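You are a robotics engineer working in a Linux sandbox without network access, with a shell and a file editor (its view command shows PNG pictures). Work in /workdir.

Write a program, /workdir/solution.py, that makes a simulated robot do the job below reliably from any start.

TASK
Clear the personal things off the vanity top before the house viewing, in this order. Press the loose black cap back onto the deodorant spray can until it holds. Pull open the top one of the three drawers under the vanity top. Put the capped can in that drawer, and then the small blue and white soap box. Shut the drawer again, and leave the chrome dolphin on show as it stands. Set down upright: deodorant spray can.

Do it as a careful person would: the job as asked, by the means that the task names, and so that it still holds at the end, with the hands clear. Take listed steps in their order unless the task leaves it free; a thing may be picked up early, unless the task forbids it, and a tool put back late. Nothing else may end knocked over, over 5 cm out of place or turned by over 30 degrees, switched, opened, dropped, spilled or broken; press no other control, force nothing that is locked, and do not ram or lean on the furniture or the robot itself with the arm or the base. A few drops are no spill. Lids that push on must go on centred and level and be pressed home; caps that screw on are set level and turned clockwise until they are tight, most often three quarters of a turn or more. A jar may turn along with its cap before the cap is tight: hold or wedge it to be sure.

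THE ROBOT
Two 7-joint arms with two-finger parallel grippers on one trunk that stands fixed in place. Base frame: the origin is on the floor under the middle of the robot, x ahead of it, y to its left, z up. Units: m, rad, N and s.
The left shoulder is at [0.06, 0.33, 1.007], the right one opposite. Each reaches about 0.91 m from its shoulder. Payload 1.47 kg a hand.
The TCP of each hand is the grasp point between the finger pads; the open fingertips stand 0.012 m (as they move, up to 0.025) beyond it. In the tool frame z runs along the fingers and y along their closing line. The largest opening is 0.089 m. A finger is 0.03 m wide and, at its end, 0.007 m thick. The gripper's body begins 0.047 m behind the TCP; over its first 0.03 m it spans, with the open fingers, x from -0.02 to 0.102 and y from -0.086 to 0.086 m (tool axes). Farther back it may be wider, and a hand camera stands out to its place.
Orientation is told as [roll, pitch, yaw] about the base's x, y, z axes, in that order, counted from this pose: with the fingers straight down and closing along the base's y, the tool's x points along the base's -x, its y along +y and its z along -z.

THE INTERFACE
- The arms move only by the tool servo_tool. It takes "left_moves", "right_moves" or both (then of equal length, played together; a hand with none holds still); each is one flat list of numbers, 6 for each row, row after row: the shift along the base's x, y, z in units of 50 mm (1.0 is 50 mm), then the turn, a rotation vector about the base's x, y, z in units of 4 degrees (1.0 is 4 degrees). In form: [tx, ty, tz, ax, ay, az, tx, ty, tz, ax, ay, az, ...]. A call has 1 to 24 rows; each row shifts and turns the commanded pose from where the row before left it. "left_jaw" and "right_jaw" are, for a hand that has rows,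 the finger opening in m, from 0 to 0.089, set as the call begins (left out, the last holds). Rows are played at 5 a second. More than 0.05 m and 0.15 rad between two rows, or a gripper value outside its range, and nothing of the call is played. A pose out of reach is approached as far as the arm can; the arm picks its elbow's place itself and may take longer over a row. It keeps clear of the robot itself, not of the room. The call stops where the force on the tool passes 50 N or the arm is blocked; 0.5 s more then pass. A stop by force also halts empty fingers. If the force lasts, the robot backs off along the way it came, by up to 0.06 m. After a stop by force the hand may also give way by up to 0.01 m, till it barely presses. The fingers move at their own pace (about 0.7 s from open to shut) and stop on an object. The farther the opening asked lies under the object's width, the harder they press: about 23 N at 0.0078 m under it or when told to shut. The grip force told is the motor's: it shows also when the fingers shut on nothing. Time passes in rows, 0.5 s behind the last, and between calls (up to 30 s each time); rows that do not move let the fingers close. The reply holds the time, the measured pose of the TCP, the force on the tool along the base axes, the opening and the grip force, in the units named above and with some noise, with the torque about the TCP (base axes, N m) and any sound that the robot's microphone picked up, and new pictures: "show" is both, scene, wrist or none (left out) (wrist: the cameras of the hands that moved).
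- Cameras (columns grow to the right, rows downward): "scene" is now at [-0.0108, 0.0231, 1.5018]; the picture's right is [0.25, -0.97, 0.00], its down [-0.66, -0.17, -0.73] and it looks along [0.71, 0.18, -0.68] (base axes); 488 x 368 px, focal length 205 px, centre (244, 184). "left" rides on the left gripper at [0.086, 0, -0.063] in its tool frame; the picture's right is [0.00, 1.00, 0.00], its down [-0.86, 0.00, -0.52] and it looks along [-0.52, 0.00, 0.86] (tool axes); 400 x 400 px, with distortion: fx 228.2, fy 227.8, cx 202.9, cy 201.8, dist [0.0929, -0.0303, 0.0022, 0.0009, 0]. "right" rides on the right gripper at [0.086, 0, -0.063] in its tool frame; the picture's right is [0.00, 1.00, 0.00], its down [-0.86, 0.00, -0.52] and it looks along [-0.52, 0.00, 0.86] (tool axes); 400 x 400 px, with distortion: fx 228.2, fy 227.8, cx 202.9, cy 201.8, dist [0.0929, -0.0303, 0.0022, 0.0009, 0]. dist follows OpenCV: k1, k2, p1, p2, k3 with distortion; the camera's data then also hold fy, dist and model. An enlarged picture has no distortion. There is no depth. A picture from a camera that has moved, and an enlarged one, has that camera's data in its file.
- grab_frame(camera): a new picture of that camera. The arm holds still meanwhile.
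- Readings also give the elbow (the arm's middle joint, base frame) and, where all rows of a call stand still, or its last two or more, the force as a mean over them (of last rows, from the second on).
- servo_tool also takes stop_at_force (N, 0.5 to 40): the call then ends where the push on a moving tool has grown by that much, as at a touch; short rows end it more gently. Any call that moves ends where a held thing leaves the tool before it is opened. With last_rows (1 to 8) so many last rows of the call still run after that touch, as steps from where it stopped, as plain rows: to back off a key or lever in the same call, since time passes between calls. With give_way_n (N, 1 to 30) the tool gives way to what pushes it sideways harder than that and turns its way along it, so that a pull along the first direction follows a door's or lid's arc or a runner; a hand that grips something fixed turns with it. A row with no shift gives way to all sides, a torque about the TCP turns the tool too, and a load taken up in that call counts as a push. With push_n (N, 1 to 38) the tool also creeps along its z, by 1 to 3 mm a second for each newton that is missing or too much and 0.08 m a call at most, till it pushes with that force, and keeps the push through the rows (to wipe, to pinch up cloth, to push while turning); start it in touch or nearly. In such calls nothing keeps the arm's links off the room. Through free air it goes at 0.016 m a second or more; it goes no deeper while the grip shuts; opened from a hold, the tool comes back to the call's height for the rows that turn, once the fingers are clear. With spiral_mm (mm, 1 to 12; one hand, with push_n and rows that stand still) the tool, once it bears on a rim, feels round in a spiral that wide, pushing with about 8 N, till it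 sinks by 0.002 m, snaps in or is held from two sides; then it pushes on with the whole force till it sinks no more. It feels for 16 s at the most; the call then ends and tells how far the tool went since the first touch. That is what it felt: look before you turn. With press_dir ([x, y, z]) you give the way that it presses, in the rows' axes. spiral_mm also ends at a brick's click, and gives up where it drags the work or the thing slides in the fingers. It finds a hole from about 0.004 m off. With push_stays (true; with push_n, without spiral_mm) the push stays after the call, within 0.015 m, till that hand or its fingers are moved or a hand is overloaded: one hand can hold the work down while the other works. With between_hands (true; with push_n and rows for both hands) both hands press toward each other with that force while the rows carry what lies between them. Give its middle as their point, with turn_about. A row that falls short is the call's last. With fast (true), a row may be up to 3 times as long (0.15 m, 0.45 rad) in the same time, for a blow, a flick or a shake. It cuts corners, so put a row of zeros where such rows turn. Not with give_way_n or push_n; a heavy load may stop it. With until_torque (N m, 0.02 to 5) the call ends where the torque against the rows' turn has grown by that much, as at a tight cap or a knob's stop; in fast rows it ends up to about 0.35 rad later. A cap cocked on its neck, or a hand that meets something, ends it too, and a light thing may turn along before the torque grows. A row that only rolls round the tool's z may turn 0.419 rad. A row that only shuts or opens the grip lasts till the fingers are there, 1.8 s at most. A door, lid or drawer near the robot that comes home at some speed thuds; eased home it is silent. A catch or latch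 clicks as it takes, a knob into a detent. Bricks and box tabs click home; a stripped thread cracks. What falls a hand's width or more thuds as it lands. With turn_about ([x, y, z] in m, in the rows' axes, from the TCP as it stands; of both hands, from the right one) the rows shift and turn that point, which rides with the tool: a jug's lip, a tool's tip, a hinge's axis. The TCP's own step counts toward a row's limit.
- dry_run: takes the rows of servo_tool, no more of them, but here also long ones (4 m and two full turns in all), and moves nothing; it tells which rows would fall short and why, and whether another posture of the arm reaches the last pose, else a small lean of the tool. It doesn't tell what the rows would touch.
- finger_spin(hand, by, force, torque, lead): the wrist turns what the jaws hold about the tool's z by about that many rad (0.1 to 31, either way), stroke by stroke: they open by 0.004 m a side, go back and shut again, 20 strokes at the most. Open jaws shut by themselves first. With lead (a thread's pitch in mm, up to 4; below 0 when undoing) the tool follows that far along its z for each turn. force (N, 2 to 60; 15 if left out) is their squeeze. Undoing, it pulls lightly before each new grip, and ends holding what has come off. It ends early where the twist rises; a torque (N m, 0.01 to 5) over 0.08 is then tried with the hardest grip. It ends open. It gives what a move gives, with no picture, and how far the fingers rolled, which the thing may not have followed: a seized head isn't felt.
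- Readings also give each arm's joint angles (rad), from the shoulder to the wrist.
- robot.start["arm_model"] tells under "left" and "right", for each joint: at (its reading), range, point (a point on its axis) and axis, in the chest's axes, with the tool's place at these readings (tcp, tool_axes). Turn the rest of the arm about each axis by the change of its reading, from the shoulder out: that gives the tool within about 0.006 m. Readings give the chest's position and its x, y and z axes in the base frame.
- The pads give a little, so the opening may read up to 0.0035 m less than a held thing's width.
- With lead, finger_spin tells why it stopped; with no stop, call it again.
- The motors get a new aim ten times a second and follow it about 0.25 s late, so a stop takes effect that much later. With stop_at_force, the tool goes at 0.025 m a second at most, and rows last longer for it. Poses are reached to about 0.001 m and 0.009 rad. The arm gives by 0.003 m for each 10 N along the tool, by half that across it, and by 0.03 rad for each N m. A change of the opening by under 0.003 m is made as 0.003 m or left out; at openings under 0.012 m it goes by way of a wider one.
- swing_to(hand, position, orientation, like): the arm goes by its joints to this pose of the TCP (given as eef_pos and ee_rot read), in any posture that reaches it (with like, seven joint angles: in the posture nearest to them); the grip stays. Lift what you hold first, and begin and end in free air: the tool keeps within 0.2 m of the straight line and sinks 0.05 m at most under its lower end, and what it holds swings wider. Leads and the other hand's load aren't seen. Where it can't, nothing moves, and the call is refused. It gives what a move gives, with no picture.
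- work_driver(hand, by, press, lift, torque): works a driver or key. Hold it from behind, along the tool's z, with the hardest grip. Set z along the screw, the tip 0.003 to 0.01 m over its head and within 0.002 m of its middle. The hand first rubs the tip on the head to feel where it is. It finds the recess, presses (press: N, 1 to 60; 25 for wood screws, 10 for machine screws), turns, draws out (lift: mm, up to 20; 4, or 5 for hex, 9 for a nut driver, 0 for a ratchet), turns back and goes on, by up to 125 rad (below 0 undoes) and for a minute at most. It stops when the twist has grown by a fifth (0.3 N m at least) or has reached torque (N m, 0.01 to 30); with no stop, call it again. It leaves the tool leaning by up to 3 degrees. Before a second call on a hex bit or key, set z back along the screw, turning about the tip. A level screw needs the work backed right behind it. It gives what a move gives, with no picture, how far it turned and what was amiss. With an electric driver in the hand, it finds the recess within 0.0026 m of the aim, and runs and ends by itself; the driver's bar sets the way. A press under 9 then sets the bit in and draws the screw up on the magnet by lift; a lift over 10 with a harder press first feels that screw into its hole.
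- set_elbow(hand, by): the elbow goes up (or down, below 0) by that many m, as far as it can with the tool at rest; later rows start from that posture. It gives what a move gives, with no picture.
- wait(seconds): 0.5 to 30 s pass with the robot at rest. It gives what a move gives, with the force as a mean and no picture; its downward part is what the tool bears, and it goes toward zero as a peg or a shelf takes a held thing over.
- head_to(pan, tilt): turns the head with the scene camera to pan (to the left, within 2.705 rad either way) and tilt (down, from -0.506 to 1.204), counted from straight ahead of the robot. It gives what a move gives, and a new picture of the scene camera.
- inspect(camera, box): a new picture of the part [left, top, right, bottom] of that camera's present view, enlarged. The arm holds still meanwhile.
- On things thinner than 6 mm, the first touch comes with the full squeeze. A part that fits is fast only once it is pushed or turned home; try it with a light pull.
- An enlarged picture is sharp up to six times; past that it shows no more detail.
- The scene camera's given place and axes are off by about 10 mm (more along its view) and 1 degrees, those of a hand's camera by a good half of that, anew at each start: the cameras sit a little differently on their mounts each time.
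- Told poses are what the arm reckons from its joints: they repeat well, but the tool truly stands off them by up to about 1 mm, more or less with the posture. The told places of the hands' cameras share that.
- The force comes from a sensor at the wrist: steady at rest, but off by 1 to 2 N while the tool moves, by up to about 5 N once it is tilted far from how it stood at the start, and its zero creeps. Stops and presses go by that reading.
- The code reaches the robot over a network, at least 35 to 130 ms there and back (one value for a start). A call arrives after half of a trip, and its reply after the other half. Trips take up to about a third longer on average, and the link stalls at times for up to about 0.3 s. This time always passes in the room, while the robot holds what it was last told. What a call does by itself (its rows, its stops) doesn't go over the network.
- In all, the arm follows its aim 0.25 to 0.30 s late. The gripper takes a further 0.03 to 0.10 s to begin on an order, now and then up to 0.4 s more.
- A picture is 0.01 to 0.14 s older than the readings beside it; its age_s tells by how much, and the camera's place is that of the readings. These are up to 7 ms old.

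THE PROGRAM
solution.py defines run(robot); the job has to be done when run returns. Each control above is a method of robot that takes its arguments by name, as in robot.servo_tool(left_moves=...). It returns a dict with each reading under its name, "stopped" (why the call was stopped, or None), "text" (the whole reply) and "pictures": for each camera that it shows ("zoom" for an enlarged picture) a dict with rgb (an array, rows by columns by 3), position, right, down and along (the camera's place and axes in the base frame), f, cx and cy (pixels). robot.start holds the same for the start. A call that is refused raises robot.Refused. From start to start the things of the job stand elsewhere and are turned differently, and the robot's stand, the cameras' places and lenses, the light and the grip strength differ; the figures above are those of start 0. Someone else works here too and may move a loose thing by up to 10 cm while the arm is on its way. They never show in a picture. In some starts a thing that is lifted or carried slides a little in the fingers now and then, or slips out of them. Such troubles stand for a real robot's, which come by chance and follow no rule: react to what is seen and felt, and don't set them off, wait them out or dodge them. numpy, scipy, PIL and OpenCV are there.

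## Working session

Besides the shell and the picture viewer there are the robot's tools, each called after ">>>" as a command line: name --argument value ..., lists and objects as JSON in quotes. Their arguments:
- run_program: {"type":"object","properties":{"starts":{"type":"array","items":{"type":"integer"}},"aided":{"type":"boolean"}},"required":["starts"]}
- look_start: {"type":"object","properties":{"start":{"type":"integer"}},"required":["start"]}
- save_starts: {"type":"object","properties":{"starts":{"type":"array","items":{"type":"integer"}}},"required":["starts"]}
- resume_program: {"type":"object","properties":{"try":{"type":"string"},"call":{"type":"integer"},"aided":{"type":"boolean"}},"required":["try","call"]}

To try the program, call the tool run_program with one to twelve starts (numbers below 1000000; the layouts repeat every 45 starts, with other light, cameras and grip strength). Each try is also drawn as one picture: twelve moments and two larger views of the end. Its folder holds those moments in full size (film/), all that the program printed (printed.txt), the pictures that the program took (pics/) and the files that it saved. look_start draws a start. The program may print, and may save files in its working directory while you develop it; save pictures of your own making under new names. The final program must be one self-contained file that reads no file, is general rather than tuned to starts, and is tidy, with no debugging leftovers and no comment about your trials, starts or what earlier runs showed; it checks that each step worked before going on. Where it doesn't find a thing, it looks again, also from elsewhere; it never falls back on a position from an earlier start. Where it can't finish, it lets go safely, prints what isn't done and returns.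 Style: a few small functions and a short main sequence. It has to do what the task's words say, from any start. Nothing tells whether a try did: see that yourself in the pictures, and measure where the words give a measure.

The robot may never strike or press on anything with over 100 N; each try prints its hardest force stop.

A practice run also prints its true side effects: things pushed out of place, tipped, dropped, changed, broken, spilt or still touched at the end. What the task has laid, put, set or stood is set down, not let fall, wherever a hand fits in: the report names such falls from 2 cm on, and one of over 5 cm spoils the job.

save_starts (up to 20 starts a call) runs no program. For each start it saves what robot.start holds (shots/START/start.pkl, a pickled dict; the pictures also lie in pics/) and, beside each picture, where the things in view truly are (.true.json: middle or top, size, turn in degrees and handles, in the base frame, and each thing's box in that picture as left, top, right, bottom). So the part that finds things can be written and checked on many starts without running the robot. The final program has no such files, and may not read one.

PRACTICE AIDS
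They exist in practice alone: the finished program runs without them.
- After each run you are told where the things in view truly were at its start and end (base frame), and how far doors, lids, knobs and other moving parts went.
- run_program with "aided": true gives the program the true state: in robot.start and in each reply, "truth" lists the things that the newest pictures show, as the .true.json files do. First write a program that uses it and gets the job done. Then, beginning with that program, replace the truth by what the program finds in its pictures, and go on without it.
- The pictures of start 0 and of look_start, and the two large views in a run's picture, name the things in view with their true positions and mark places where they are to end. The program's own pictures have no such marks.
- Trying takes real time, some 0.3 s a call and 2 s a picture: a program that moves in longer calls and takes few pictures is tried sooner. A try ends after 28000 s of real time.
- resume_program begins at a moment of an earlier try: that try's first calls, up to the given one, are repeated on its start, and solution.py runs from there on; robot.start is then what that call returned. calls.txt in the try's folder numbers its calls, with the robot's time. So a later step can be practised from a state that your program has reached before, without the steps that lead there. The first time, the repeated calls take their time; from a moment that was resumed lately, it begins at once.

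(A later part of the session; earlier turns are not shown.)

```bash
cd /workdir && cat src/f_see.py src/f_find.py
```

```text
# ---------------------------------------------------------------- pictures

Edges = namedtuple("Edges", "points along faces")  # samples, the stretch each stands for, the normals beside it


def blur(image, sigma):
    return cv2.GaussianBlur(image, (0, 0), sigma)


def sample(image, pixels):
    return map_coordinates(image, [pixels[..., 1] - 0.5, pixels[..., 0] - 0.5], order=1, mode="nearest")


def moved(step):
    return shift(*step[:3]) @ turn(*step[3:])


class View:
    """An undistorted picture with its camera's pose (x right, y down, z ahead)."""

    def __init__(self, picture, mount=np.eye(4)):
        self.pose = shift(*picture["position"])
        self.pose[:3, :3] = np.transpose([picture["right"], picture["down"], picture["along"]])
        self.pose = self.pose @ mount
        self.f, self.centre = picture["f"], np.array([picture["cx"], picture["cy"]])
        self.rgb = blur(picture["rgb"].astype(np.float32), 0.8)
        self.gray, self.size = self.rgb.mean(2), np.array(self.rgb.shape[1::-1])
        self.clear = np.ones_like(self.gray)

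    def shrunk(self, point, scale):
        """A copy with at most this many pixels per metre at the point."""
        small, factor = copy(self), min(scale / self.scale(point), 1.0)
        small.rgb, small.gray, small.clear = (
            cv2.resize(image, None, fx=factor, fy=factor, interpolation=cv2.INTER_AREA)
            for image in (self.rgb, self.gray, self.clear))
        small.f, small.centre, small.size = self.f * factor, self.centre * factor, self.size * factor
        return small

    def project(self, points):
        local = (points - self.pose[:3, 3]) @ self.pose[:3, :3]
        return local[..., :2] / np.maximum(local[..., 2:], 1e-3) * self.f + self.centre

    def scale(self, point):
        """Pixels per metre at a point."""
        return self.f / max((point - self.pose[:3, 3]) @ self.pose[:3, 2], 1e-3)

    def frames(self, pixels):
        return ((pixels > 2) & (pixels < self.size - 2)).all(-1)

    def shows(self, pixels):
        return self.frames(pixels) & (sample(self.clear, pixels) > 0.9)

    def hide(self, centres, radii):
        """Leave out of account what these spheres cover."""
        for centre, radius in zip(centres, radii):
            if self.scale(centre) * radius < 0.5 * self.f:
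                cv2.circle(self.clear, self.project(centre).astype(int).tolist(),
                           int(self.scale(centre) * radius * 1.1) + 2, 0, -1)

    def hide_thing(self, name, pose):
        x, y, z = SIZES[name]
        rim = TURNS[:, :3, 0] * RADIUS if name in ROUND else grid((-x / 2, x / 2), (-y / 2, y / 2), [0])
        pixels = self.project(apply(pose, np.vstack([rim - (0, 0, 0.002), rim + (0, 0, z)]) * (1.12, 1.12, 1)))
        cv2.fillConvexPoly(self.clear, cv2.convexHull(pixels.clip(-9999, 9999).astype(np.int32)), 0)

    def outline(self, edges, poses):
        """Pixels and normals of the edges at the pose(s), and their lengths where they face the camera."""
        turned = np.swapaxes(poses[..., :3, :3], -1, -2)
        points = edges.points @ turned + poses[..., None, :3, 3]
        pixels = self.project(points)
        along = self.project(points + edges.along @ turned) - pixels
        sight = (self.pose[:3, 3] - points) @ poses[..., :3, :3]
        facing = ((sight[..., None, :] * edges.faces).sum(-1) >= 0).any(-1)
        return pixels, unit(along[..., ::-1] * (1, -1)), np.linalg.norm(along, axis=-1) * facing

    def step(self, pixels, normals):
        """How much the colour changes across the pixels."""
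        change = [sample(plane, pixels + normals) - sample(plane, pixels - normals) for plane in self.rgb.T.swapaxes(1, 2)]
        return np.sqrt(np.mean(np.square(change), 0))

    def rise(self, pixels, normals):
        return sample(self.gray, pixels + 0.7 * normals) - sample(self.gray, pixels - 0.7 * normals)

    def groove(self, pixels, normals):
        sides = sample(self.gray, pixels + 2.5 * normals), sample(self.gray, pixels - 2.5 * normals)
        return np.minimum(*sides) - sample(self.gray, pixels)


def segment(first, last, count, faces=((0, 0, 0), (0, 0, 0))):
    first, last = np.array(first, float), np.array(last, float)
    return Edges(first + (last - first) * (np.arange(count)[:, None] + 0.5) / count,
                 np.tile((last - first) / count, (count, 1)), np.tile(np.array(faces, float), (count, 1, 1)))


def joined(parts):
    return Edges(*map(np.concatenate, zip(*parts)))


def finger_edges():
    """The outline of the fully open fingers in the tool frame."""
    lines = [((0.01479, 0.0497, 0.01099), (0.01479, 0.047, 0.01099), 4),
             ((0.01, 0.0444, 0.01232), (-0.01, 0.0444, 0.01232), 10),
             ((-0.01585, 0.0444, 0.007), (-0.01585, 0.0444, -0.02), 10),
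             ((0.01479, 0.05116, -0.005), (0.01479, 0.05116, 0.009), 10)]
    return joined([segment(b, a, count) for a, b, count in lines] +
                  [segment(np.multiply(a, (1, -1, 1)), np.multiply(b, (1, -1, 1)), count) for a, b, count in lines])


def fit(view, edges, pose_of, spread, reaches, response, least=3.0):
    """Small steps, expected within `spread`, that lay the edges at pose_of(steps) on those in the picture.

    Also returns each sample's miss in pixels (infinite without an edge) and its length in view.
    """
    steps = np.zeros(len(spread))
    for reach in reaches:
        pixels, normals, lengths = view.outline(edges, pose_of(steps))
        lengths = lengths * view.shows(pixels)
        offsets = np.linspace(-reach, reach, 41)
        strength = response(pixels[:, None] + offsets[:, None] * normals[:, None], normals[:, None])
        best = (strength * (1 - 0.5 * (offsets / reach) ** 2)).argmax(1)[:, None]
        peak = np.take_along_axis(strength, best, 1)
        crest = np.maximum(strength - 0.6 * peak, 1e-9) * (np.abs(offsets - offsets[best]) < 2)
        targets = pixels + normals * (crest @ offsets / crest.sum(1))[:, None]
        weights = np.sqrt(lengths / (lengths.mean() + 1e-9)) * np.clip(peak[:, 0] / least - 1, 0, 1)

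        def misses(trial):
            return ((view.project(apply(pose_of(trial), edges.points)) - targets) * normals).sum(1)

        def costs(trial):
            scaled = misses(trial) * weights * 6 / reach
            return np.r_[np.sign(scaled) * np.sqrt(np.log1p(scaled ** 2)), trial / spread]

        steps = least_squares(costs, steps, x_scale=spread, max_nfev=20).x
    return steps, np.where(peak[:, 0] > least, np.abs(misses(steps)), np.inf), lengths


def measure_mount(view, tool):
    """How the hand's camera truly sits on its mount, from the open fingers in its picture; and the misfit."""
    edges, smooth = finger_edges(), blur(np.log(view.gray + 15), 1.5)
    slips = np.stack(np.meshgrid(*[np.arange(-34, 35, 2)] * 2), -1).reshape(-1, 1, 2)

    def fingers(step):
        return view.pose @ np.linalg.inv(moved(step)) @ np.linalg.inv(view.pose) @ tool

    guesses = []
    for depth in np.arange(-0.018, 0.0181, 0.003):
        pixels, normals, _ = view.outline(edges, fingers([0, 0, depth, 0, 0, 0]))
        contrast = (sample(smooth, pixels + slips + 3 * normals) - sample(smooth, pixels + slips - 3 * normals)).mean(1)
        guesses.append((contrast.max(), *(-slips[contrast.argmax(), 0] * (0.1 - depth) / view.f), depth, 0, 0, 0))
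    guess = np.array(max(guesses)[1:])
    step, misses, _ = fit(view, edges, lambda step: fingers(guess + step), np.repeat([0.008, 0.007], 3),
                          (6, 3, 2), view.rise)
    return guess + step, np.minimum(misses, 2).mean()


def fit_level(view, edges, guess, shift_by, turn_by, response, reaches, least):
    """The guessed pose, slid and turned on its level to fit the picture, and the share of edges that match."""
    def pose_of(step):
        return shift(*guess[:3, 3] + (*step[:2], 0)) @ turn(z=step[2]) @ shift(*-guess[:3, 3]) @ guess

    step, misses, lengths = fit(view, edges, pose_of, np.array([shift_by, shift_by, turn_by]), reaches, response, least)
    return pose_of(step), (misses < max(reaches[-1] / 2, 1.5)) @ lengths / (lengths.sum() + 1e-9)


# ---------------------------------------------------------------- finding the vanity

GAPS = joined([segment((0.022, y, 0.2), (0.022, y, 0.76), 28) for y in (0.215, -0.215)] +
              [segment((0.022, -0.2, z), (0.022, 0.2, z), 20) for z in (0.571, 0.375)])


def golden(view, size):
    """How much yellower than their surroundings spots of this many pixels are."""
    red, green, blue = np.moveaxis(view.rgb + 10, 2, 0)
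    yellow = blur(np.log((red + green) / 2 / blue), size / 5)
    return cv2.morphologyEx(yellow, cv2.MORPH_TOPHAT, np.ones((int(2 * size) | 1,) * 2))


def find_vanity(view, places, headings):
    """The vanity's pose, from three brass knobs over one of the places and the gaps round the drawers."""
    size = 0.03 * view.scale(places.mean(0) + (0, 0, KNOB_Z[1]))
    gold = blur(cv2.dilate(golden(view, size), np.ones((int(size / 2) | 1,) * 2)), 1)
    pixels = view.project(places[:, None] + np.outer(KNOB_Z, (0, 0, 1)))
    knobs = np.cbrt((sample(gold, pixels) * view.shows(pixels)).prod(1))
    near = np.arange(-0.012, 0.013, 0.004)
    poses = spread_over(places[knobs.argmax()] + grid(near, near, [0]), spins(headings))
    pixels, normals, _ = view.outline(GAPS, poses)
    guess = poses[np.sqrt(np.clip(view.groove(pixels, normals), 0, 20) * view.shows(pixels)).sum(1).argmax()]
    pose, match = fit_level(view, GAPS, guess, 0.02, 0.05, view.groove, (4, 2), 2.0)
    return pose if knobs.max() > 0.12 and match > 0.45 else None


# ---------------------------------------------------------------- finding things

FLOOR_CELLS = grid(np.arange(0.072, 0.37, 0.004), np.linspace(-0.156, 0.156, 79), [FLOOR_Z + 0.007]).reshape(-1, 79, 3)
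DOLPHIN_BODY = [(0.015, 0, 0.01), (-0.02, 0, 0.012), (-0.055, 0, 0.03), (-0.04, 0, 0.06),
                (0.0, 0, 0.115), (0.03, 0, 0.115), (0.055, 0, 0.117)]


def ring(radius, z, end):
    """A rim: it shows where its side faces the camera, or its end does (upper 1, lower -1, none 0)."""
    out, along = TURNS[:, :3, 0], TURNS[:, :3, 1]
    faces = np.stack([out, np.tile((0, 0, end), (len(out), 1)) if end else out], 1)
    return Edges(radius * out + (0, 0, z), radius * along * np.pi / 12, faces)


def box_edges(half):
    parts = []
    for a, b, along in (np.roll(np.eye(3), k, 0) for k in range(3)):
        for i, j in grid((-1, 1), (-1, 1)):
            middle, run = (i * a + j * b) * half + (0, 0, SOAP[2] / 2), along * (half - 0.005)
            parts.append(segment(middle - run, middle + run, int(along @ half / 0.005), (i * a, j * b)))
    return parts


def shape(name, distance_from_axis):
    """A thing's edges in its own frame; a round one as they show from the side of its x axis."""
    if name == "soap box":
        stripe = segment((-0.04, -0.003, SOAP[2]), (0.04, -0.003, SOAP[2]), 10, [(0, 0, 1)] * 2)
        return joined(box_edges(SOAP / 2 - (0.0015, 0.001, 0.001)) + [stripe])
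    if name == "dolphin":
        base = ring(1, 0.003, 1)
        return Edges(base.points * (0.048, 0.031, 1) - (0.006, 0, 0), base.along * (0.048, 0.031, 1), base.faces)
    top = 0.112 if name == "can" else SIZES[name][2] - 0.0025
    x, y = 0.023 * turn(z=np.arccos(RADIUS / max(distance_from_axis, RADIUS)))[:2, 0]
    parts = [segment((x, side, 0.002), (x, side, top), int(top / 0.007)) for side in (y, -y)]
    if name == "can":
        parts += [ring(0.0233, top, 0), ring(0.013, 0.142, 1), ring(0.0085, 0.148, 1)]
    else:
        parts += [ring(0.0217, top, 1)] * 2
    return joined(parts + [ring(0.0233, 0.001, -1)])


def face_camera(view, name, poses):
    """The poses, those of a round thing spun toward the camera, and the thing's edges."""
    eyes = np.einsum("ni,nij->nj", view.pose[:3, 3] - poses[:, :3, 3], poses[:, :3, :3])
    edges = shape(name, np.median(np.hypot(eyes[:, 0], eyes[:, 1])))
    return poses @ spins(heading(eyes.T)) if name in ROUND else poses, edges


def stances(name):
    """The ways in which a thing can rest: upright first, then tipped."""
    turns = spins(np.arange(40) * np.pi / 20)
    if name == "dolphin":
        return [TURNS]
    if name in ROUND:
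        return [np.eye(4)[None], turns @ resting(name, turn(y=np.pi / 2))]
    return [turns] + [turns[:20] @ resting(name, tip) for tip in (turn(x=np.pi), turn(x=np.pi / 2), turn(y=np.pi / 2))]


class Clues:
    """Coarse maps of a picture: which way its edges run, and where it is dark or blue against the ground."""

    def __init__(self, view, point):
        self.view = view = view.shrunk(point, 600)
        colour = np.percentile(view.rgb[view.clear >= view.clear.max()], 60, 0)
        tone = np.log((view.rgb + 10) / (colour + 10))
        dy, dx = np.gradient(tone, axis=(0, 1))
        xx, yy, xy = (blur((a * b).mean(2), 0.8) for a, b in ((dx, dx), (dy, dy), (dx, dy)))
        self.cos, self.sin = (part / (xx + yy + 0.03 ** 2) for part in (xx - yy, 2 * xy))
        self.busy = blur((xx + yy) / (xx + yy + 0.04 ** 2), 4)
        self.shade = view.gray / colour.mean()
        self.dark = blur(np.clip((0.7 - self.shade) / 0.2, 0, 1), 2)
        self.blue = blur(np.clip((tone[..., 2] - tone[..., 0] - 0.2) / 0.4, 0, 1), 2)

    def at(self, image, poses, points):
        """The map's values at points of a thing at each pose; middling where they are out of sight."""
        pixels = self.view.project(apply(poses, points))
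        return np.where(self.view.shows(pixels), sample(image, pixels), 0.3)

    def colours(self, name, poses):
        """How well the colours fit a thing at each pose, from 0 to 1."""
        if name == "soap box" and upright(poses[0]):
            band, white = (self.at(self.blue, poses, grid((-0.03, -0.01, 0.032), [y], [SOAP[2]])).mean(1) for y in (-0.016, 0.023))
            return np.clip((band - white) / 0.6, 0, 1)
        if name == "soap box":
            blue = self.at(self.blue, poses, grid((-0.03, 0, 0.03), (-0.02, 0, 0.02), (0.005, 0.03)))
            return 0.7 * np.clip(blue.mean(1) / 0.08, 0, 1)
        if name == "dolphin":
            return np.clip(self.at(self.busy, poses, DOLPHIN_BODY).mean(1) / 0.6, 0, 1) ** 2
        top = SIZES[name][2]
        black = self.at(self.dark, poses, [(0, 0, top - 0.008)])[:, 0]
        if name == "cap":
            return black
        label = np.clip(self.at(self.busy, poses, grid([0], [0], (0.03, 0.06, 0.09))).max(1) / 0.3, 0, 1)
        return black if name == "capped can" else label * (1 - 0.3 * black)

    def outlines(self, name, poses):
        """How well the picture's edges follow the thing's at each pose, from 0 to 1."""
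        poses, edges = face_camera(self.view, name, poses)
        pixels, normals, lengths = self.view.outline(edges, poses)
        x, y = np.moveaxis(normals, -1, 0)
        follow = sample(self.cos, pixels) * (x * x - y * y) + sample(self.sin, pixels) * 2 * x * y
        shown = lengths * self.view.shows(pixels)
        return (follow * shown).sum(1) / np.maximum(shown.sum(1), 0.7 * lengths.sum(1))

    def in_sight(self, name, pose):
        """The best score that a thing could get at the pose, for all that the picture shows of it."""
        poses, edges = face_camera(self.view, name, pose[None])
        pixels, _, lengths = self.view.outline(edges, poses[0])
        marks = apply(pose, [(0, 0, SIZES[name][2] / 2), (0, 0, SIZES[name][2] - 0.008)])
        share = self.view.shows(pixels) @ lengths / lengths.sum()
        return min(share / 0.7, 1) * self.view.shows(self.view.project(marks)).all()

    def fittest(self, name, poses):
        colours = self.colours(name, poses)
        keep = np.argsort(-colours)[:40000]
        parts = np.array_split(poses[keep], len(keep) // 2000 + 1)
        scores = colours[keep] * np.concatenate([self.outlines(name, part) for part in parts])
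        return scores.max(), poses[keep[scores.argmax()]]

    def best(self, name, places, stance):
        """The score and the pose of the best match for a thing in one stance at one of the places."""
        places = places[self.view.frames(self.view.project(places + middle(name, stance[0])))]
        if len(places):
            rough = self.colours(name, spread_over(places, stance[::3])).reshape(len(places), -1).max(1)
            places = places[(rough > 0.4 * rough.max()) & (rough > 0.1)]
        if not len(places):
            return 0.0, np.eye(4)
        _, pose = self.fittest(name, spread_over(places, stance))
        turns = spins(np.arange(-0.08, 0.09, 0.02) if len(stance) > 1 else [0]) @ resting(name, pose)
        return self.fittest(name, spread_over(around(foot(name, pose), 0.003, 0.001), turns))


def refine(view, name, pose):
    """The pose of a resting thing, fitted to the picture's edges."""
    spun, edges = face_camera(view, name, pose[None])
    view = view.shrunk(pose[:3, 3], 1500)
    reach = 0.005 * view.scale(pose[:3, 3])
    fitted, _ = fit_level(view, edges, spun[0], 0.005, 1e-4 if name in ROUND and not lying(pose) else 0.1,
                              view.step, (reach + 1, reach / 2 + 1, reach / 4 + 1), 6.0)
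    return fitted @ np.linalg.inv(spun[0]) @ pose


def which_way_up(view, pose):
    """The cap's pose, turned end for end if the end that shows says so: the hollow one is much darker."""
    closed = (view.pose[:3, 3] - middle("cap", pose)) @ pose[:3, 2] > 0
    end = ring(0.015, CAP_H * closed, 0).points
    hollow = np.median(sample(view.gray, view.project(apply(pose, end)))) < 0.17 * np.percentile(view.gray, 60)
    return pose @ shift(z=CAP_H) @ turn(y=np.pi) if hollow == closed else pose


def find_clutter(view, drawer, solids):
    """The cells of the drawer's floor that are in plain sight, and those of them that something lies on."""
    cells = apply(drawer, FLOOR_CELLS.reshape(-1, 3))
    pixels = view.project(cells)
    rays = cells + np.linspace(0.03, 0.5, 40)[:, None, None] * (view.pose[:3, 3] - cells)
    seen = view.shows(pixels) & np.all([distance(rays, body).min(0) > 0.006 for body in solids], 0)
    floor = sample(np.log(blur(view.gray, 1) + 10), pixels).reshape(FLOOR_CELLS.shape[:2])
    marked = np.abs(floor - cv2.medianBlur(floor, 5)) + np.hypot(*np.gradient(floor)) > 0.08
    marked = cv2.erode(cv2.morphologyEx(marked.astype(np.uint8), cv2.MORPH_CLOSE, np.ones((3, 3))), np.ones((3, 3)))
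    return seen.reshape(floor.shape), marked > 0


def clutter_solids(marked):
    """Low boxes, in the drawer's frame, that cover the marked cells of its floor."""
    count, labels = cv2.connectedComponents(marked.astype(np.uint8))
    boxes = []
    for cells in (FLOOR_CELLS[labels == k] for k in range(1, count) if (labels == k).sum() > 25):
        for part in np.array_split(cells, int(1 + np.ptp(cells[:, 0]) / 0.06)):
            (x0, y0, _), (x1, y1, _) = part.min(0) - 0.003, part.max(0) + 0.003
            boxes.append(solid(np.eye(4), ((x0, x1), (y0, y1), (FLOOR_Z, FLOOR_Z + 0.025))))
    return boxes
```

```bash
cd /workdir && cat src/f_eyes.py src/g_job.py
```

```text
# ---------------------------------------------------------------- looking

SURE = {"cap": 0.55, "can": 0.56, "capped can": 0.56, "soap box": 0.38, "dolphin": 0.2}  # least score of a match


def best_match(maps, names, places, strictness):
    """The name and pose of whichever thing shows best at one of the places; the pose is None if none does."""
    found = [(*clues.best(name, places, stance), name)
             for clues in maps for name in names for stance in stances(name)]
    score, pose, name = max(found, key=lambda match: match[0])
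    return name, pose if score > strictness * SURE[name] else None


class Eyes:
    """Takes pictures and enters what they show into the room."""

    def __init__(self, body, room):
        self.body, self.room = body, room
        self.lenses = {hand: View(body.state["pictures"][hand]) for hand in HANDS}
        self.tools = {hand: body.pose(hand) for hand in HANDS}
        self.mounts = {hand: [] for hand in HANDS}
        self.marked = np.zeros(FLOOR_CELLS.shape[:2], bool)

    def look(self, hand, points=None):
        """A hand camera's whole view, or the part of it that holds the points, enlarged."""
        lens, tool, mounts = self.lenses[hand], self.body.pose(hand), self.mounts[hand]
        box = np.r_[0, 0, lens.size]
        if points is not None:
            if not mounts:
                self.look(hand)
            pixels = lens.project(apply(self.tools[hand] @ np.linalg.inv(tool), points))
            half = np.clip(np.ptp(pixels, axis=0).max() / 2, 34, lens.size.min() / 2)
            centre = np.clip((pixels.min(0) + pixels.max(0)) / 2, half, lens.size - half)
            box = np.r_[centre - half, centre + half]
        picture = self.body.call("inspect", camera=hand, box=box.round().astype(int).tolist())["pictures"]["zoom"]
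        if points is None and self.body.width(hand) > OPEN - 0.001:
            mounts.append(measure_mount(View(picture), tool))
        view = View(picture, moved(np.average([step for step, _ in mounts], 0, [miss ** -4 for _, miss in mounts])))
        spheres = hand_spheres(self.body.width(hand))
        view.hide(apply(tool, spheres[:, :3]), spheres[:, 3])
        return view

    def spot_vanity(self):
        """Find the vanity roughly with the head's camera."""
        places = grid(np.arange(0.2, 1.0, 0.005), np.arange(-0.8, 0.8, 0.005), [0])
        for pan, tilt in ((-0.22, 0.8), (0.3, 0.85), (-0.7, 0.85), (0.0, 1.0)):
            view = View(self.body.call("head_to", pan=pan, tilt=tilt)["pictures"]["scene"])
            self.room.vanity = find_vanity(view, places, np.arange(-1.3, 1.3, 0.03))
            if self.room.vanity is not None:
                return
        raise Failed("the drawers were not found")

    def measure_vanity(self, hand):
        room = self.room
        pose = find_vanity(self.look(hand), around(room.vanity[:3, 3], 0.08, 0.003),
                           room.ahead() + np.arange(-0.15, 0.15, 0.015))
        if pose is None:
            raise Failed("the drawers were not made out from close by")
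        room.vanity = pose

    def measure_drawer(self, hand):
        """Read off its knob how far out the nearly shut drawer is."""
        view, knob, outs = self.look(hand), self.room.vanity @ shift(z=KNOB_Z[0]), np.arange(-0.02, 0.1, 0.001)
        gold = golden(view, 0.03 * view.scale(knob[:3, 3]))
        self.room.slide_to(outs[sample(gold, view.project(apply(knob, np.outer(outs, (-1, 0, 0))))).argmax()])

    def examine(self, hand, name, pose, names):
        """Look closely where a thing seems to be; note which of the names it is and how it rests."""
        view = self.look(hand, middle(name, pose) + grid(*[(-1, 1)] * 3) * (max(SIZES[name]) / 2 + 0.015))
        for other in set(self.room.things) - set(names) - {"dolphin"} if name == "dolphin" else ():
            view.hide_thing(other, self.room.things[other])
        name, pose = best_match([Clues(view, pose[:3, 3])], names, around(foot(name, pose), 0.018, 0.003), 1)
        if pose is not None:
            pose = refine(view, name, pose)
            self.room.note(name, which_way_up(view, pose) if name == "cap" else pose)

    def search(self, hand, maps, places, kinds):
        """Pick out one kind of thing after another, leaving aside what the earlier ones cover."""
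        for names in kinds:
            name, pose = best_match(maps, names, places, 0.75)
            if pose is not None:
                self.examine(hand, name, pose, names)
            for name in set(names) & set(self.room.things):
                for clues in maps:
                    clues.view.hide_thing(name, self.room.things[name])

    def survey_top(self, hand):
        vanity, things = self.room.vanity, self.room.things
        halves = [apply(vanity, grid((0, 0.42), ys, (TOP_Z, TOP_Z + 0.04))) for ys in ((-0.58, -0.08), (-0.18, 0.29))]
        maps = [Clues(self.look(hand, corners), corners.mean(0)) for corners in halves]
        places = apply(vanity, grid(np.arange(0.012, 0.425, 0.004), np.arange(-0.58, 0.28, 0.004), [TOP_Z]))
        stowed = {name for name, pose in things.items() if in_drawer(pose)}
        self.search(hand, maps, places, [names for names in (("can", "capped can"), ("soap box",)) if not stowed & set(names)])
        self.search(hand, maps, places, [("dolphin",)] if "capped can" in things else [("cap",), ("dolphin",)])

    def survey_drawer(self, hand, names):
        """Find the named things in the drawer, and whatever else lies on its floor."""
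        room, drawer = self.room, self.room.drawer()
        view = self.look(hand, apply(drawer, grid((0.03, room.out + 0.03), (-0.21, 0.21), (FLOOR_Z, 0.78))))
        places = apply(drawer, grid(np.arange(0.07, 0.37, 0.004), np.arange(-0.16, 0.161, 0.004), [FLOOR_Z]))
        self.search(hand, [Clues(view, places.mean(0))], places, [(name,) for name in names])
        room.brushes = []
        seen, marked = find_clutter(view, drawer, room.solids())
        self.marked = np.where(seen, marked, self.marked)
        room.brushes = clutter_solids(self.marked)

    def track(self, hand, name, load=None):
        """The pose of a thing that the hand is close to; where it can be seen, it must be about where it was."""
        view, old = self.look(hand), self.room.things[name]
        if load:
            view.hide_thing(load.name, self.body.pose(hand) @ np.linalg.inv(load.hold))
        clues = Clues(view, middle(name, old))
        if clues.in_sight(name, old) < 0.6:
            return old
        turns = spins([0] if name in ROUND and not lying(old) else np.arange(-0.45, 0.5, 0.09))
        score, pose = clues.best(name, around(foot(name, old), 0.045, 0.003), turns @ resting(name, old))
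        if score > 0.75 * SURE[name] * clues.in_sight(name, old):
            pose = refine(view, name, pose)
            slip = np.linalg.norm(foot(name, pose) - foot(name, old))
            if slip < 0.02 and np.linalg.norm(difference(old, pose)[1]) < 0.2:
                self.room.note(name, pose)
                return pose
        raise Failed(f"the {name} is no longer where it was")


# ---------------------------------------------------------------- handling

Load = namedtuple("Load", "name hold")  # a held thing, and the tool's pose relative to it


class Hands:
    """Moves one hand at a time and remembers the way that it came, to back out along it."""

    def __init__(self, robot):
        self.body, self.room = Body(robot), Room()
        self.plan, self.eyes = Planner(self.body.arms, self.room), Eyes(self.body, self.room)
        self.hand, self.load, self.way_in, self.way_carried = "right", None, [], []

    def pose(self):
        return self.body.pose(self.hand)

    def move(self, goal, step=0.03, **options):
        """A straight move; returns why it was stopped, if it was."""
        stopped = self.body.move(self.hand, goal, step, **options)
        if self.load and (self.body.width(self.hand) < 0.02 or "left the tool" in (stopped or "")):
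            name, self.load, self.way_in, self.way_carried = self.load.name, None, [], []
            raise Failed(f"the {name} slipped out of the fingers")
        return stopped

    def go(self, goal, step=0.03, **options):
        """A straight move that must meet nothing and arrive."""
        (self.way_carried if self.load else self.way_in).append(self.pose())
        stopped = self.move(goal, step, **options)
        if not stopped and 0.0015 < gap(self.pose(), goal) < 0.02:
            stopped = self.move(goal, step, **options)
        if stopped or gap(self.pose(), goal) > 0.006:
            raise Failed(stopped or "a move fell short")

    def lower(self, pose, above):
        """Sink from above the pose to the first touch; returns how far over the pose that came."""
        self.go(shift(z=above) @ pose, 0.01, stop_at_force=6)
        touched = self.move(shift(z=-0.01) @ pose, 0.003, stop_at_force=2.5)
        if touched and self.pose()[2, 3] > pose[2, 3] + 0.006:
            touched = self.move(shift(z=-0.01) @ pose, 0.003, stop_at_force=4)
        return self.pose()[2, 3] - pose[2, 3] if touched else np.inf

    def rise(self):
        self.way_in = []
        if self.pose()[2, 3] < FREE_Z - 0.01:
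            self.move(at_height(self.pose(), FREE_Z))

    def swing(self, hand, q):
        for posture in self.plan.route(hand, self.body.joints(hand), q) if self.room.vanity is not None else [q]:
            self.body.swing(hand, posture)

    def park(self, hand):
        if self.body.joints(hand)[0] > -1.6:
            self.swing(hand, np.r_[-1.9, FOLDED, self.body.joints(hand)[6]])

    def arrive(self, plan, jaw=OPEN):
        """Bring the plan's hand to its first pose, with the other arm out of the way."""
        if plan is None:
            raise Failed("no way to reach it was found")
        self.rise()
        self.hand = plan.hand
        self.park(HANDS[plan.hand == "left"])
        self.swing(plan.hand, plan.posture)
        self.body.grip(plan.hand, jaw)
        self.go(plan.poses["back"])

    def release(self, jaw):
        self.load, self.way_in, self.way_carried = None, [], []
        self.body.grip(self.hand, jaw)

    def back_out(self):
        """Put what is held back where it came from, and raise the hand the way that it went in."""
        way_in, load = self.way_in, self.load
        if load:
            pick, *way = self.way_carried
            for pose in way[::-1] + [shift(z=0.03) @ pick]:
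                self.move(pose, 0.02, stop_at_force=10)
            self.move(shift(z=-0.01) @ pick, 0.003, stop_at_force=4)
            self.room.note(load.name, pick @ np.linalg.inv(load.hold))
            self.release(JAW[load.name])
        for pose in way_in[::-1]:
            self.move(pose, 0.02)
        self.rise()

    def take(self, name, plan):
        """Close in on a thing, looking at it on the way, grip it and lift it."""
        hold = plan and np.linalg.inv(self.room.things[name]) @ plan.poses["pick"]
        self.arrive(plan)
        pick = self.eyes.track(self.hand, name) @ hold
        self.body.grip(self.hand, JAW[name])
        self.go(pick @ shift(z=-0.06), 0.02)
        self.go(self.eyes.track(self.hand, name) @ hold, 0.01, stop_at_force=4)
        if gap(self.eyes.track(self.hand, name) @ hold, self.pose()) > 0.008:
            raise Failed(f"the {name} is not between the fingers")
        across = 2 * RADIUS if name in ROUND else np.abs(hold[:3, 1]) @ SIZES[name]
        if abs(self.body.grip(self.hand, 0.0) + 0.002 - across) > 0.007:
            self.body.grip(self.hand, JAW[name])
            raise Failed(f"the fingers did not close on the {name}")
        self.load = Load(name, hold)
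        del self.room.things[name]
        for pose in (shift(z=0.035) @ self.pose(), *plan.poses["way"][:-1]):
            if gap(pose, self.pose()) > 0.01:
                self.go(pose, 0.02)

    def set_on(self, plan, find_foot, above, slacks):
        """Carry the load over the point that find_foot gives and lower it until it stands there.

        A load that has slid down in the fingers touches early: each try allows one of the slacks for that.
        """
        name, hold = self.load
        for slack in slacks:
            self.go(plan.poses["way"][-1], 0.025)
            place = shift(*find_foot() - foot(name, plan.poses["place"] @ np.linalg.inv(hold))) @ plan.poses["place"]
            over = at_height(place, max(plan.poses["over"][2, 3], place[2, 3] + above))
            self.go(over, 0.02)
            if self.lower(place, above) < slack:
                return
            self.go(over, 0.02)
        raise Failed(f"the {name} did not come down where it should")

    def bring(self, name, plan):
        """Take a thing to the plan's goal and leave it there."""
        self.take(name, plan)
        self.set_on(plan, lambda: foot(name, plan.poses["goal"]), 0.035, [0.032])
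        leave = self.pose() @ np.linalg.inv(plan.poses["place"]) @ plan.poses["leave"]
        self.release(JAW[name])
        self.room.note(name, plan.poses["goal"])
        self.move(leave, 0.02)
        self.move(shift(z=0.1) @ leave, 0.015)
        self.rise()

    def press(self, force, by=(0, 0, 0)):
        """Bear down with this force, draw the hand along if asked to, and take the weight off again."""
        count = int(1 + np.linalg.norm(by) / 0.005)
        rows = [np.zeros(6)] * 9 + [np.r_[by, 0, 0, 0] / count] * count
        self.body.play(self.hand, rows, push_n=force, press_dir=[0, 0, -1])
        self.body.play(self.hand, [(0, 0, force * 0.00025, 0, 0, 0)])

    def bear_on(self, name, plan, force):
        """Lay the shut fingertips on top of a thing, press on it and draw it along as planned."""
        hold = plan and np.linalg.inv(self.room.things[name]) @ plan.poses["touch"]
        self.arrive(plan)
        touch = self.eyes.track(self.hand, name) @ hold
        self.body.grip(self.hand, 0.0)
        if self.lower(touch, 0.02) > 0.008:
            raise Failed(f"the fingers did not meet the {name}")
        self.press(force, difference(plan.poses["touch"], plan.poses["end"])[0])
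        self.move(shift(z=0.02) @ self.pose(), 0.02)
        self.move(plan.poses["leave"], 0.02)
        self.rise()

    def slide_drawer(self, target):
        """One stroke of the drawer toward the target; its last bit home goes by touch."""
        room, plan = self.room, self.plan.slide(target)
        self.arrive(plan, 0.06)
        self.go(plan.poses["grip"], 0.01, stop_at_force=6)
        if not 0.012 < self.body.grip(self.hand, 0.0) < 0.036:
            self.body.grip(self.hand, 0.06)
            raise Failed("the fingers did not close on the drawer")
        first, stroke = self.pose(), room.pulled(plan.poses["grip"], plan.poses["end"])
        stroke = max(stroke, 0.012 - room.out)
        self.move(shift(*-stroke * room.vanity[:3, 0]) @ first, 0.01, give_way_n=5)
        if target == 0 and room.out + room.pulled(first, self.pose()) < 0.02:
            self.move(shift(*0.03 * room.vanity[:3, 0]) @ self.pose(), 0.0015, stop_at_force=6)
        room.slide_to(room.out + room.pulled(first, self.pose()))
        leave = self.pose() @ np.linalg.inv(plan.poses["end"]) @ plan.poses["leave"]
        self.release(0.06)
        self.move(leave, 0.02)
        self.rise()


# ---------------------------------------------------------------- the job

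class Job(Hands):
    """Each step looks first. It returns True once it sees its part done; else it does the next thing needed."""

    pressed_home = False

    def survey(self, *enough):
        """Look over the top, from other sides too, until the dolphin and one set of things have been found."""
        room = self.room
        for k, (y, swerve) in enumerate(((-0.13, 0.0), (0.0, -0.6), (-0.25, 0.6))):
            self.arrive(self.plan.view(apply(room.vanity, (0.25, y, 0.92)), 0.5, room.ahead() + swerve, 0.85))
            if k == 0:
                room.things = {name: pose for name, pose in room.things.items() if in_drawer(pose) or name == "dolphin"}
            self.eyes.survey_top(self.hand)
            missing = min((set(names) - set(room.things) for names in enough), key=len)
            if not missing and "dolphin" in room.things:
                break
        if missing:
            raise Failed("not found: " + ", ".join(missing))

    def look_in_drawer(self, names):
        """Look into the drawer, from another side too, for those of the things that aren't on the top."""
        room = self.room
        names = [name for name in names if name not in room.things or in_drawer(room.things[name])]
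        point = apply(room.drawer(), (0.03 + room.out / 2, 0, FLOOR_Z))
        for tilt in (0.35, 0.65):
            self.arrive(self.plan.view(point, 0.55, room.ahead(), tilt))
            for name in names:
                room.things.pop(name, None)
            self.eyes.survey_drawer(self.hand, names)
            names = [name for name in names if name not in room.things]
            if not names:
                return

    def look_at_drawers(self):
        self.arrive(self.plan.view(self.room.knob()[:3, 3], 0.4, self.room.ahead(), 0.75))

    def bring_near(self, name, direct=None):
        """Set a thing down at a handier place on the top, unless the direct plan is as good; or draw it along."""
        pose = self.room.things[name]
        if name == "cap" and lying(pose):
            ends = [heading(way * pose[:3, 2]) for way in (1, -1)]
            self.arrive(cheapest(self.plan.view(middle(name, pose), 0.3, end, 0.95) for end in ends))
            self.eyes.examine(self.hand, name, pose, [name])
        for stance in next_stances(name, self.room.things[name]):
            plan = self.plan.carry(name, *handy_spots(self.room, name, stance, self.body.arms))
            if direct and not (plan and plan.cost < direct.cost):
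                return self.bring(name, direct)
            if plan and (name != "soap box" or plan.cost < 4):
                return self.bring(name, plan)
        if height(name, pose) > 0.1:
            raise Failed(f"the {name} is out of reach")
        self.bear_on(name, self.plan.drag(name, *strokes(self.room, name, self.body.arms)), 7)

    def find_drawers(self):
        for hand in HANDS:
            self.park(hand)
        self.eyes.spot_vanity()
        self.look_at_drawers()
        self.eyes.measure_vanity(self.hand)
        return True

    def cap_can(self):
        self.survey(("can", "cap"), ("capped can",))
        things = self.room.things
        if "capped can" in things and self.pressed_home:
            return True
        self.pressed_home = False
        if "capped can" in things:
            self.bear_on("capped can", self.plan.drag("capped can", np.zeros((1, 3)), np.zeros(1)), 30)
            self.pressed_home = True
            return False
        for name in ("can", "cap"):
            if not upright(things[name]):
                return self.bring_near(name)
        plan = self.plan.carry("cap", things["can"] @ shift(z=CAP_SEAT) @ TURNS, np.zeros(len(TURNS)), "can")
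        if plan is None:
            return self.bring_near("can")
        self.take("cap", plan)
        self.body.heard = ""
        self.set_on(plan, lambda: apply(self.eyes.track(self.hand, "can", self.load), (0, 0, CAP_SEAT)), 0.05,
                    [0.006, 0.022])
        self.press(17)
        self.pressed_home = "snap" in self.body.heard
        self.release(JAW["cap"])
        self.room.note("capped can", things["can"])
        self.move(self.pose() @ shift(z=-0.07), 0.02)

    def open_drawer(self):
        if self.room.out > self.room.travel() - 0.012:
            return True
        self.slide_drawer(self.room.travel())

    def stow(self, *names):
        self.look_in_drawer(names)
        for name in names:
            pose = self.room.things.get(name)
            if pose is None or not in_drawer(pose):
                self.survey((name,))
            elif name == "soap box" or upright(pose):
                continue
            plan = self.plan.carry(name, *drawer_spots(self.room, name))
            if plan and (plan.cost < 5 or not lying(self.room.things[name])):
                return self.bring(name, plan)
            return self.bring_near(name, plan)
        return True

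    def shut_drawer(self):
        if self.room.out < 0.01:
            self.look_at_drawers()
            self.eyes.measure_drawer(self.hand)
            if self.room.out < 0.01:
                return True
        self.slide_drawer(0.0)

    def attempt(self, step, *arguments):
        """Repeat a step until it is done; after any trouble the hand first backs out."""
        troubles = []
        for _ in range(16):
            try:
                if step(*arguments):
                    return
            except (Failed, self.body.robot.Refused) as trouble:
                troubles.append(str(trouble))
                with suppress(Failed):
                    self.back_out()
                self.rise()
                if len(troubles) == 6:
                    break
        raise Failed(troubles[-1] if troubles else "it did not take")


def run(robot):
    job = Job(robot)
    steps = [("find the drawers", job.find_drawers),
             ("cap the can", job.cap_can),
             ("open the drawer", job.open_drawer),
             ("put the can in", job.stow, "capped can"),
             ("put the soap box in", job.stow, "capped can", "soap box"),
             ("shut the drawer", job.shut_drawer)]
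    for done, (_, *step) in enumerate(steps):
        try:
            job.attempt(*step)
        except Failed as trouble:
            print(f"Not done ({trouble}):", ", ".join(what for what, *_ in steps[done:]))
            break
    job.rise()
```

```bash
cd /workdir && cat devtail.py drop_tail.py dev.py mm.py t5.py tplan.py; ls runs | tail -30
```

```text
# ======== development only ========
import pickle,sys,traceback,time
LOG=[];NOTE=[];JOB=[]
def note(*a): NOTE.append(f"{JOB[0].body.state['t']:.0f} "+' '.join(str(x) for x in a))
def wrap(cls,name,after):
    f=getattr(cls,name) if cls else globals()[name]
    def g(*a,**k):
        r=f(*a,**k);after(r,*a,**k);return r
    setattr(cls,name,g) if cls else globals().__setitem__(name,g)
wrap(Hands,'__init__',lambda r,s,robot:JOB.append(s))
def _call(r,s,control,**a):
    if control in('inspect','head_to'):
        J=JOB[0];cam=a.get('camera','scene');fr=sys._getframe(2);st=[]
        while fr and len(st)<3:
            if fr.f_code.co_name not in('g','look','<listcomp>','<lambda>'): st.append(fr.f_code.co_name+(' '+str(fr.f_locals['name']) if 'name' in fr.f_locals and not st else ''))
            fr=fr.f_back
        M=J.eyes.mounts.get(cam)
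        LOG.append(dict(name=st[0],cam=cam,pic=r['pictures'].get('zoom') or r['pictures'][cam],state={k:v for k,v in s.state.items() if k not in('pictures','text','truth','arm_model')},truth=r.get('truth'),
          vanity=J.room.vanity,out=J.room.out,things=dict(J.room.things),load=J.load and tuple(J.load),brushes=[tuple(b) for b in J.room.brushes],
          mount=moved(np.average([x for x,_ in M],0,[m**-4 for _,m in M])) if M else np.eye(4)))
    if r.get('stopped') and 'as much as was asked' not in r['stopped']: note('STOP',r['stopped'][:150]);print(' STOP',s.state['t'],r['stopped'][:120])
    if r.get('heard'): note('heard',r['heard'])
    for k in r:
        if 'reach' in k or 'short' in k: note('REACH',k,r[k])
    if control=='servo_tool' and 'push_n' in a: note('push',a['push_n'],[np.round(r[h+'_force'],1) for h in HANDS if h+'_moves' in a])
wrap(Body,'call',_call)
def _best(r,s,name,places,stance): LOG[-1].setdefault('scores',[]).append((name,round(float(r[0]),2),r[1]))
wrap(Clues,'best',_best)
def _note(r,s,name,pose):
    V=np.linalg.inv(s.vanity)@pose;e=''
    for t in (LOG[-1]['truth'] or []):
        if t['name']=={'cap':'lid','can':'deodorant can','capped can':'deodorant can','dolphin':'chrome dolphin'}.get(name,name): e=f"err {((middle(name,pose)-t['centre'])[:2]*1e3).round()} tilt {t['tilt']}"
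    note(f'#{len(LOG)-1}',LOG[-1]['name'],'->',name,foot(name,V).round(3),V[2,2].round(1),max([x[1] for x in LOG[-1].get('scores',[]) if x[0]==name] or [0]),e)
wrap(Room,'note',_note)
wrap(Room,'slide_to',lambda r,s,out: note('out',round(out,4)) if sys._getframe(2).f_code.co_name!='slide_with' else 0)
wrap(Hands,'lower',lambda r,s,pose,above:note('lower',round(r,4),((s.pose()-pose)[:3,3]*1e3).round(1)))
for n in('carry','drag','slide'):
    wrap(Planner,n,lambda r,s,*a,n=n:note(n,a[0],r and (r.hand,round(float(r.cost),1),[round(float(lean(r.poses[k])),2) for k in('pick','place','touch','hook','grip') if k in r.poses])))
_init=Failed.__init__
def _failed(s,*a):
    _init(s,*a);note('FAILED',*a);print(' trouble',JOB[0].body.state['t'],f'#{len(LOG)-1}',str(a[0])[:100])
Failed.__init__=_failed
_run=run
def run(robot):
    t=time.time()
    try: _run(robot)
    except Exception: traceback.print_exc(file=sys.stdout)
    print(' t',JOB[0].body.state['t'],'pics',len(LOG),f'real {time.time()-t:.0f}')
    pickle.dump(LOG,open('log.pkl','wb'));open('notes.txt','w').write('\n'.join(NOTE)+'\n')

DROPS=WHAT;_play=Body.play;_rng=None;_left=[None]
def play(s,hand,rows,**o):
    global _rng
    J=JOB[0];_rng=_rng or np.random.default_rng(int(abs(s.robot.start['left_eef_pos'][0])*1e4)+SEED)
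    if J.load and DROPS and J.load.name==DROPS[0] and 'push_n' not in o:
        if _left[0] is None: _left[0]=_rng.uniform(*{'cap':(.05,.4),'capped can':(.2,.5),'soap box':(.05,.5)}[DROPS[0]])
        rows=np.array(rows);cum=np.cumsum(np.linalg.norm(rows[:,:3],axis=1))
        if cum[-1]>_left[0]:
            k=int(np.argmax(cum>_left[0]));_left[0]=None;DROPS.pop(0)
            if k: _play(s,hand,rows[:k],**o)
            _play(s,hand,np.vstack([rows[k:k+3],np.zeros((2,6))]),**{hand+'_jaw':.075});print(' dropped',J.load.name,(np.linalg.inv(J.room.vanity)@s.pose(hand))[:3,3].round(2))
            s.state['stopped']='the held thing left the tool';return s.state['stopped']
        _left[0]-=cum[-1]
    return _play(s,hand,rows,**o)
Body.play=play
import pickle,glob,sys,os,time,json
exec(''.join(open(f'/workdir/src/{f}.py').read() for f in('a_base','b_arm','c_room','d_plan','e_body','f_see','f_find','f_eyes','g_job')))
from mont import mont
def logs(run,starts=None):
    for f in sorted(glob.glob(f'/workdir/runs/{run:03d}_start*/log.pkl'),key=lambda f:int(f.split('start')[1].split('/')[0])):
        s=int(f.split('start')[1].split('/')[0])
        if starts is None or s in starts: yield s,pickle.load(open(f,'rb'))
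def toolpose(l):
    h=l['cam'];p=shift(*l['state'][h+'_eef_pos']);p[:3,:3]=Rotation.from_euler('xyz',l['state'][h+'_ee_rot']).as_matrix();return p@DOWN
def mounts(L,n=4):
    M={}
    for l in L:
        h=l['cam']
        if h!='scene' and l['pic']['f']<245 and l['state'][h+'_grip_width']>.088 and len(M.setdefault(h,[]))<n:
            M[h].append(measure_mount(View(l['pic']),toolpose(l)))
    return {h:moved(np.average([m[0] for m in ms],0,[m[1]**-4 for m in ms])) for h,ms in M.items()},M
def views(runs,starts=None):
    for run in runs:
        for s,L in logs(run,starts):
            f=f'/workdir/runs/{run:03d}_start{s}/mounts.pkl'
            if not os.path.exists(f): pickle.dump(mounts(L)[0],open(f,'wb'))
            M=pickle.load(open(f,'rb'))
            for i,l in enumerate(L):
                if l['cam']=='scene' or l['cam'] in M:
                    l.update(id=f'{run}/{s}/{i}',mount=M.get(l['cam'],np.eye(4)),T={t['name']:t for t in (l['truth'] or [])[::-1]});yield l
def mkview(l):
    v=View(l['pic'],l['mount'])
    if l['cam']!='scene':
        sp=hand_spheres(l['state'][l['cam']+'_grip_width']);v.hide(apply(toolpose(l),sp[:,:3]),sp[:,3])
    return v
def views2(runs,starts=None,name=None):
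    for run in runs:
        for s,L in logs(run,starts):
            for i,l in enumerate(L):
                if name is None or l['name'].startswith(name):
                    l.update(id=f'{run}/{s}/{i}',T={t['name']:t for t in (l['truth'] or [])[::-1]});yield l
def draw(v,im,name,P,col=(0,0,255)):
    sp,E=face_camera(v,name,P[None]);px,n,ln=v.outline(E,sp[0])
    for p,a,ok in zip(px,ln,v.shows(px)):
        if a>0 and abs(p).max()<9999: cv2.circle(im,(p-.5).round().astype(int).tolist(),1,col if ok else (255,200,0),-1)
def bgr(l,txt=''):
    im=l['pic']['rgb'][...,::-1].copy();cv2.putText(im,l['id']+' '+l['name']+' '+txt,(5,15),0,.5,(0,0,255));return im
# mm.py RUN cols starts(comma) idx(comma) [scale]
import sys,pickle,cv2
from mont import mont
ims=[]
for s in sys.argv[3].split(','):
    L=pickle.load(open(f'runs/{int(sys.argv[1]):03d}_start{s}/log.pkl','rb'))
    for i in (range(len(L)) if sys.argv[4]=='all' else map(int,sys.argv[4].split(','))):
        im=L[i]['pic']['rgb'][...,::-1].copy()
        if len(sys.argv)>5: im=cv2.resize(im,None,fx=float(sys.argv[5]),fy=float(sys.argv[5]),interpolation=cv2.INTER_AREA)
        cv2.putText(im,f"{s}/{i} {L[i]['name']}",(5,15),0,0.5,(0,0,255),1); ims.append(im)
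cv2.imwrite('v/a.png',mont(ims,int(sys.argv[2])))
from dev import *
D=pickle.load(open('van.pkl','rb'));R=[]
for i,l,V in D:
    tool=toolpose(l);st,m=measure_mount(View(l['pic']),tool);l['mount']=moved(st);v=mkview(l)
    p=find_vanity(v,around(V[:3,3],.04,.003),heading(V[:3,0])+np.arange(-.06,.06,.015))
    def pose_of(s): return shift(*tool[:3,3])@turn(*s[3:])@shift(*-tool[:3,3])@p@shift(*s[:2])@turn(z=s[2])
    s,ms,ln=fit(v,GAPS,pose_of,np.array([.02,.02,.05,.012,.012]),(3,2,1.5),v.groove,2.)
    e=lambda P:np.r_[(np.linalg.inv(V)@P)[:2,3]*1e3,np.degrees(heading((np.linalg.inv(V)@P)[:3,0]))]
    R.append(np.r_[e(p),e(p@shift(*s[:2])@turn(z=s[2]))])
    print(i,l['cam'][0],(st[3:]*1e3).round(),round(m,2),'| level',R[-1][:3].round(1),'joint',R[-1][3:].round(1),(s[3:]*1e3).round(),np.median(ms[ln>0]).round(2),(ln>0).sum())
print(np.mean(R,0).round(2),np.std(R,0).round(2))
import sys,time
exec(''.join(open(f'src/{f}.py').read() for f in('a_base','b_arm','c_room','d_plan')))
from truthroom import *
def desc(p,k='pick'):
    if p is None: return 'NONE'
    return f"{p.hand[0]} c{p.cost:.1f} t{lean(p.poses[k]):+.1f}"
def mk(s):
    S,T=load(s);room=Room();d=T['vanity top drawer']
    room.vanity=shift(*d['handles'][0][:2])@turn(z=heading(-np.array(d['axis'])))
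    room.things['cap']=room.vanity@shift(.148,-.21,TOP_Z)
    room.things['can']=shift(*T['deodorant can']['centre'][:2],TOP_Z)
    room.things['soap box']=shift(*T['soap box']['centre'][:2],TOP_Z)@turn(z=np.radians(T['soap box']['yaw']))
    D=json.load(open('dolphins.json')) if os.path.exists('dolphins.json') else {}
    if str(s) in D: room.things['dolphin']=room.vanity@shift(*D[str(s)],TOP_Z)
    room.brushes=[solid(shift(x,y,FLOOR_Z),((-.087,.087),(-.016,.016),(0,.031))) for x,y in((.204,-.042),(.293,-.126))]
    return room,Planner({h:Arm(S,h) for h in HANDS},room)
def nearer(P,n):
    room=P.room;pose=room.things[n]
    for st in next_stances(n,pose):
        p=P.carry(n,*handy_spots(room,n,st,P.arms))
        if p and (n!='soap box' or p.cost<4): room.things[n]=p.poses['goal'];return f" ({'lay' if lying(st) else 'move'} "+desc(p)+')'
    p=P.drag(n,*strokes(room,n,P.arms)) if height(n,pose)<.1 else None
    if p:
        o=(p.poses['end']-p.poses['touch'])[:3,3]
        if n in ROUND: o=(o+(o@pose[:3,2])*pose[:3,2])/2
        room.things[n]=shift(*o)@pose;return ' (drag '+desc(p,'touch')+f' {(o@room.vanity[:3,:2]).round(2)})'
    return ' (stuck)'
def slide(P,tr):
    room=P.room;out=''
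    for _ in range(3):
        if abs(room.out-tr)<.012: break
        p=P.slide(tr)
        if not p: return out+' NONE'
        room.slide_to(room.out-(p.poses['end']-p.poses['grip'])[:3,3]@room.vanity[:3,0]);out+=f" {p.hand[0]}{'K' if p.poses['grip'][2,3]<.7 else 'R'}{room.out:.2f}"
    return out
if __name__=='__main__':
  for s in [int(a) for a in sys.argv[1:]] or range(45):
    t=time.time();room,P=mk(s);out=f'{s:2d} '
    out+='v'+desc(P.view(apply(room.vanity,(.2,-.13,TOP_Z)),.5,heading(room.vanity[:3,0]),.6),'back')
    for _ in range(2):
        p=P.carry('cap',room.things['can']@shift(z=CAP_SEAT)@TURNS,np.zeros(24),'can');out+=' | cap '+desc(p)
        if p: break
        out+=nearer(P,'can')
    del room.things['cap'];room.things['capped can']=room.things.pop('can')
    tr=room.travel();out+=f' | open {tr:.3f}'+slide(P,tr)
    for n in('capped can','soap box'):
      for _ in range(2):
        p=P.carry(n,*drawer_spots(room,n));out+=f' | {n[:4]} '+desc(p)
        if p:
            room.things[n]=p.poses['goal']
            out+=f" {(np.linalg.inv(room.drawer())@room.things[n])[:2,3].round(2)}";break
        if not _: out+=nearer(P,n)
    out+=' | shut'+slide(P,0)
    print(out,f'{time.time()-t:.0f}s',flush=True)
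016_start10
016_start11
016_start12
016_start2
016_start4
016_start5
016_start6
016_start7
016_start8
016_start9
017_start0
017_start10
017_start2
017_start5
017_start7
017_start8
018_start0
018_start5
019_start0
019_start11
020_start10
020_start3
020_start46
020_start5
020_start7
020_start8
021_start13
021_start2
021_start44
021_start9
```

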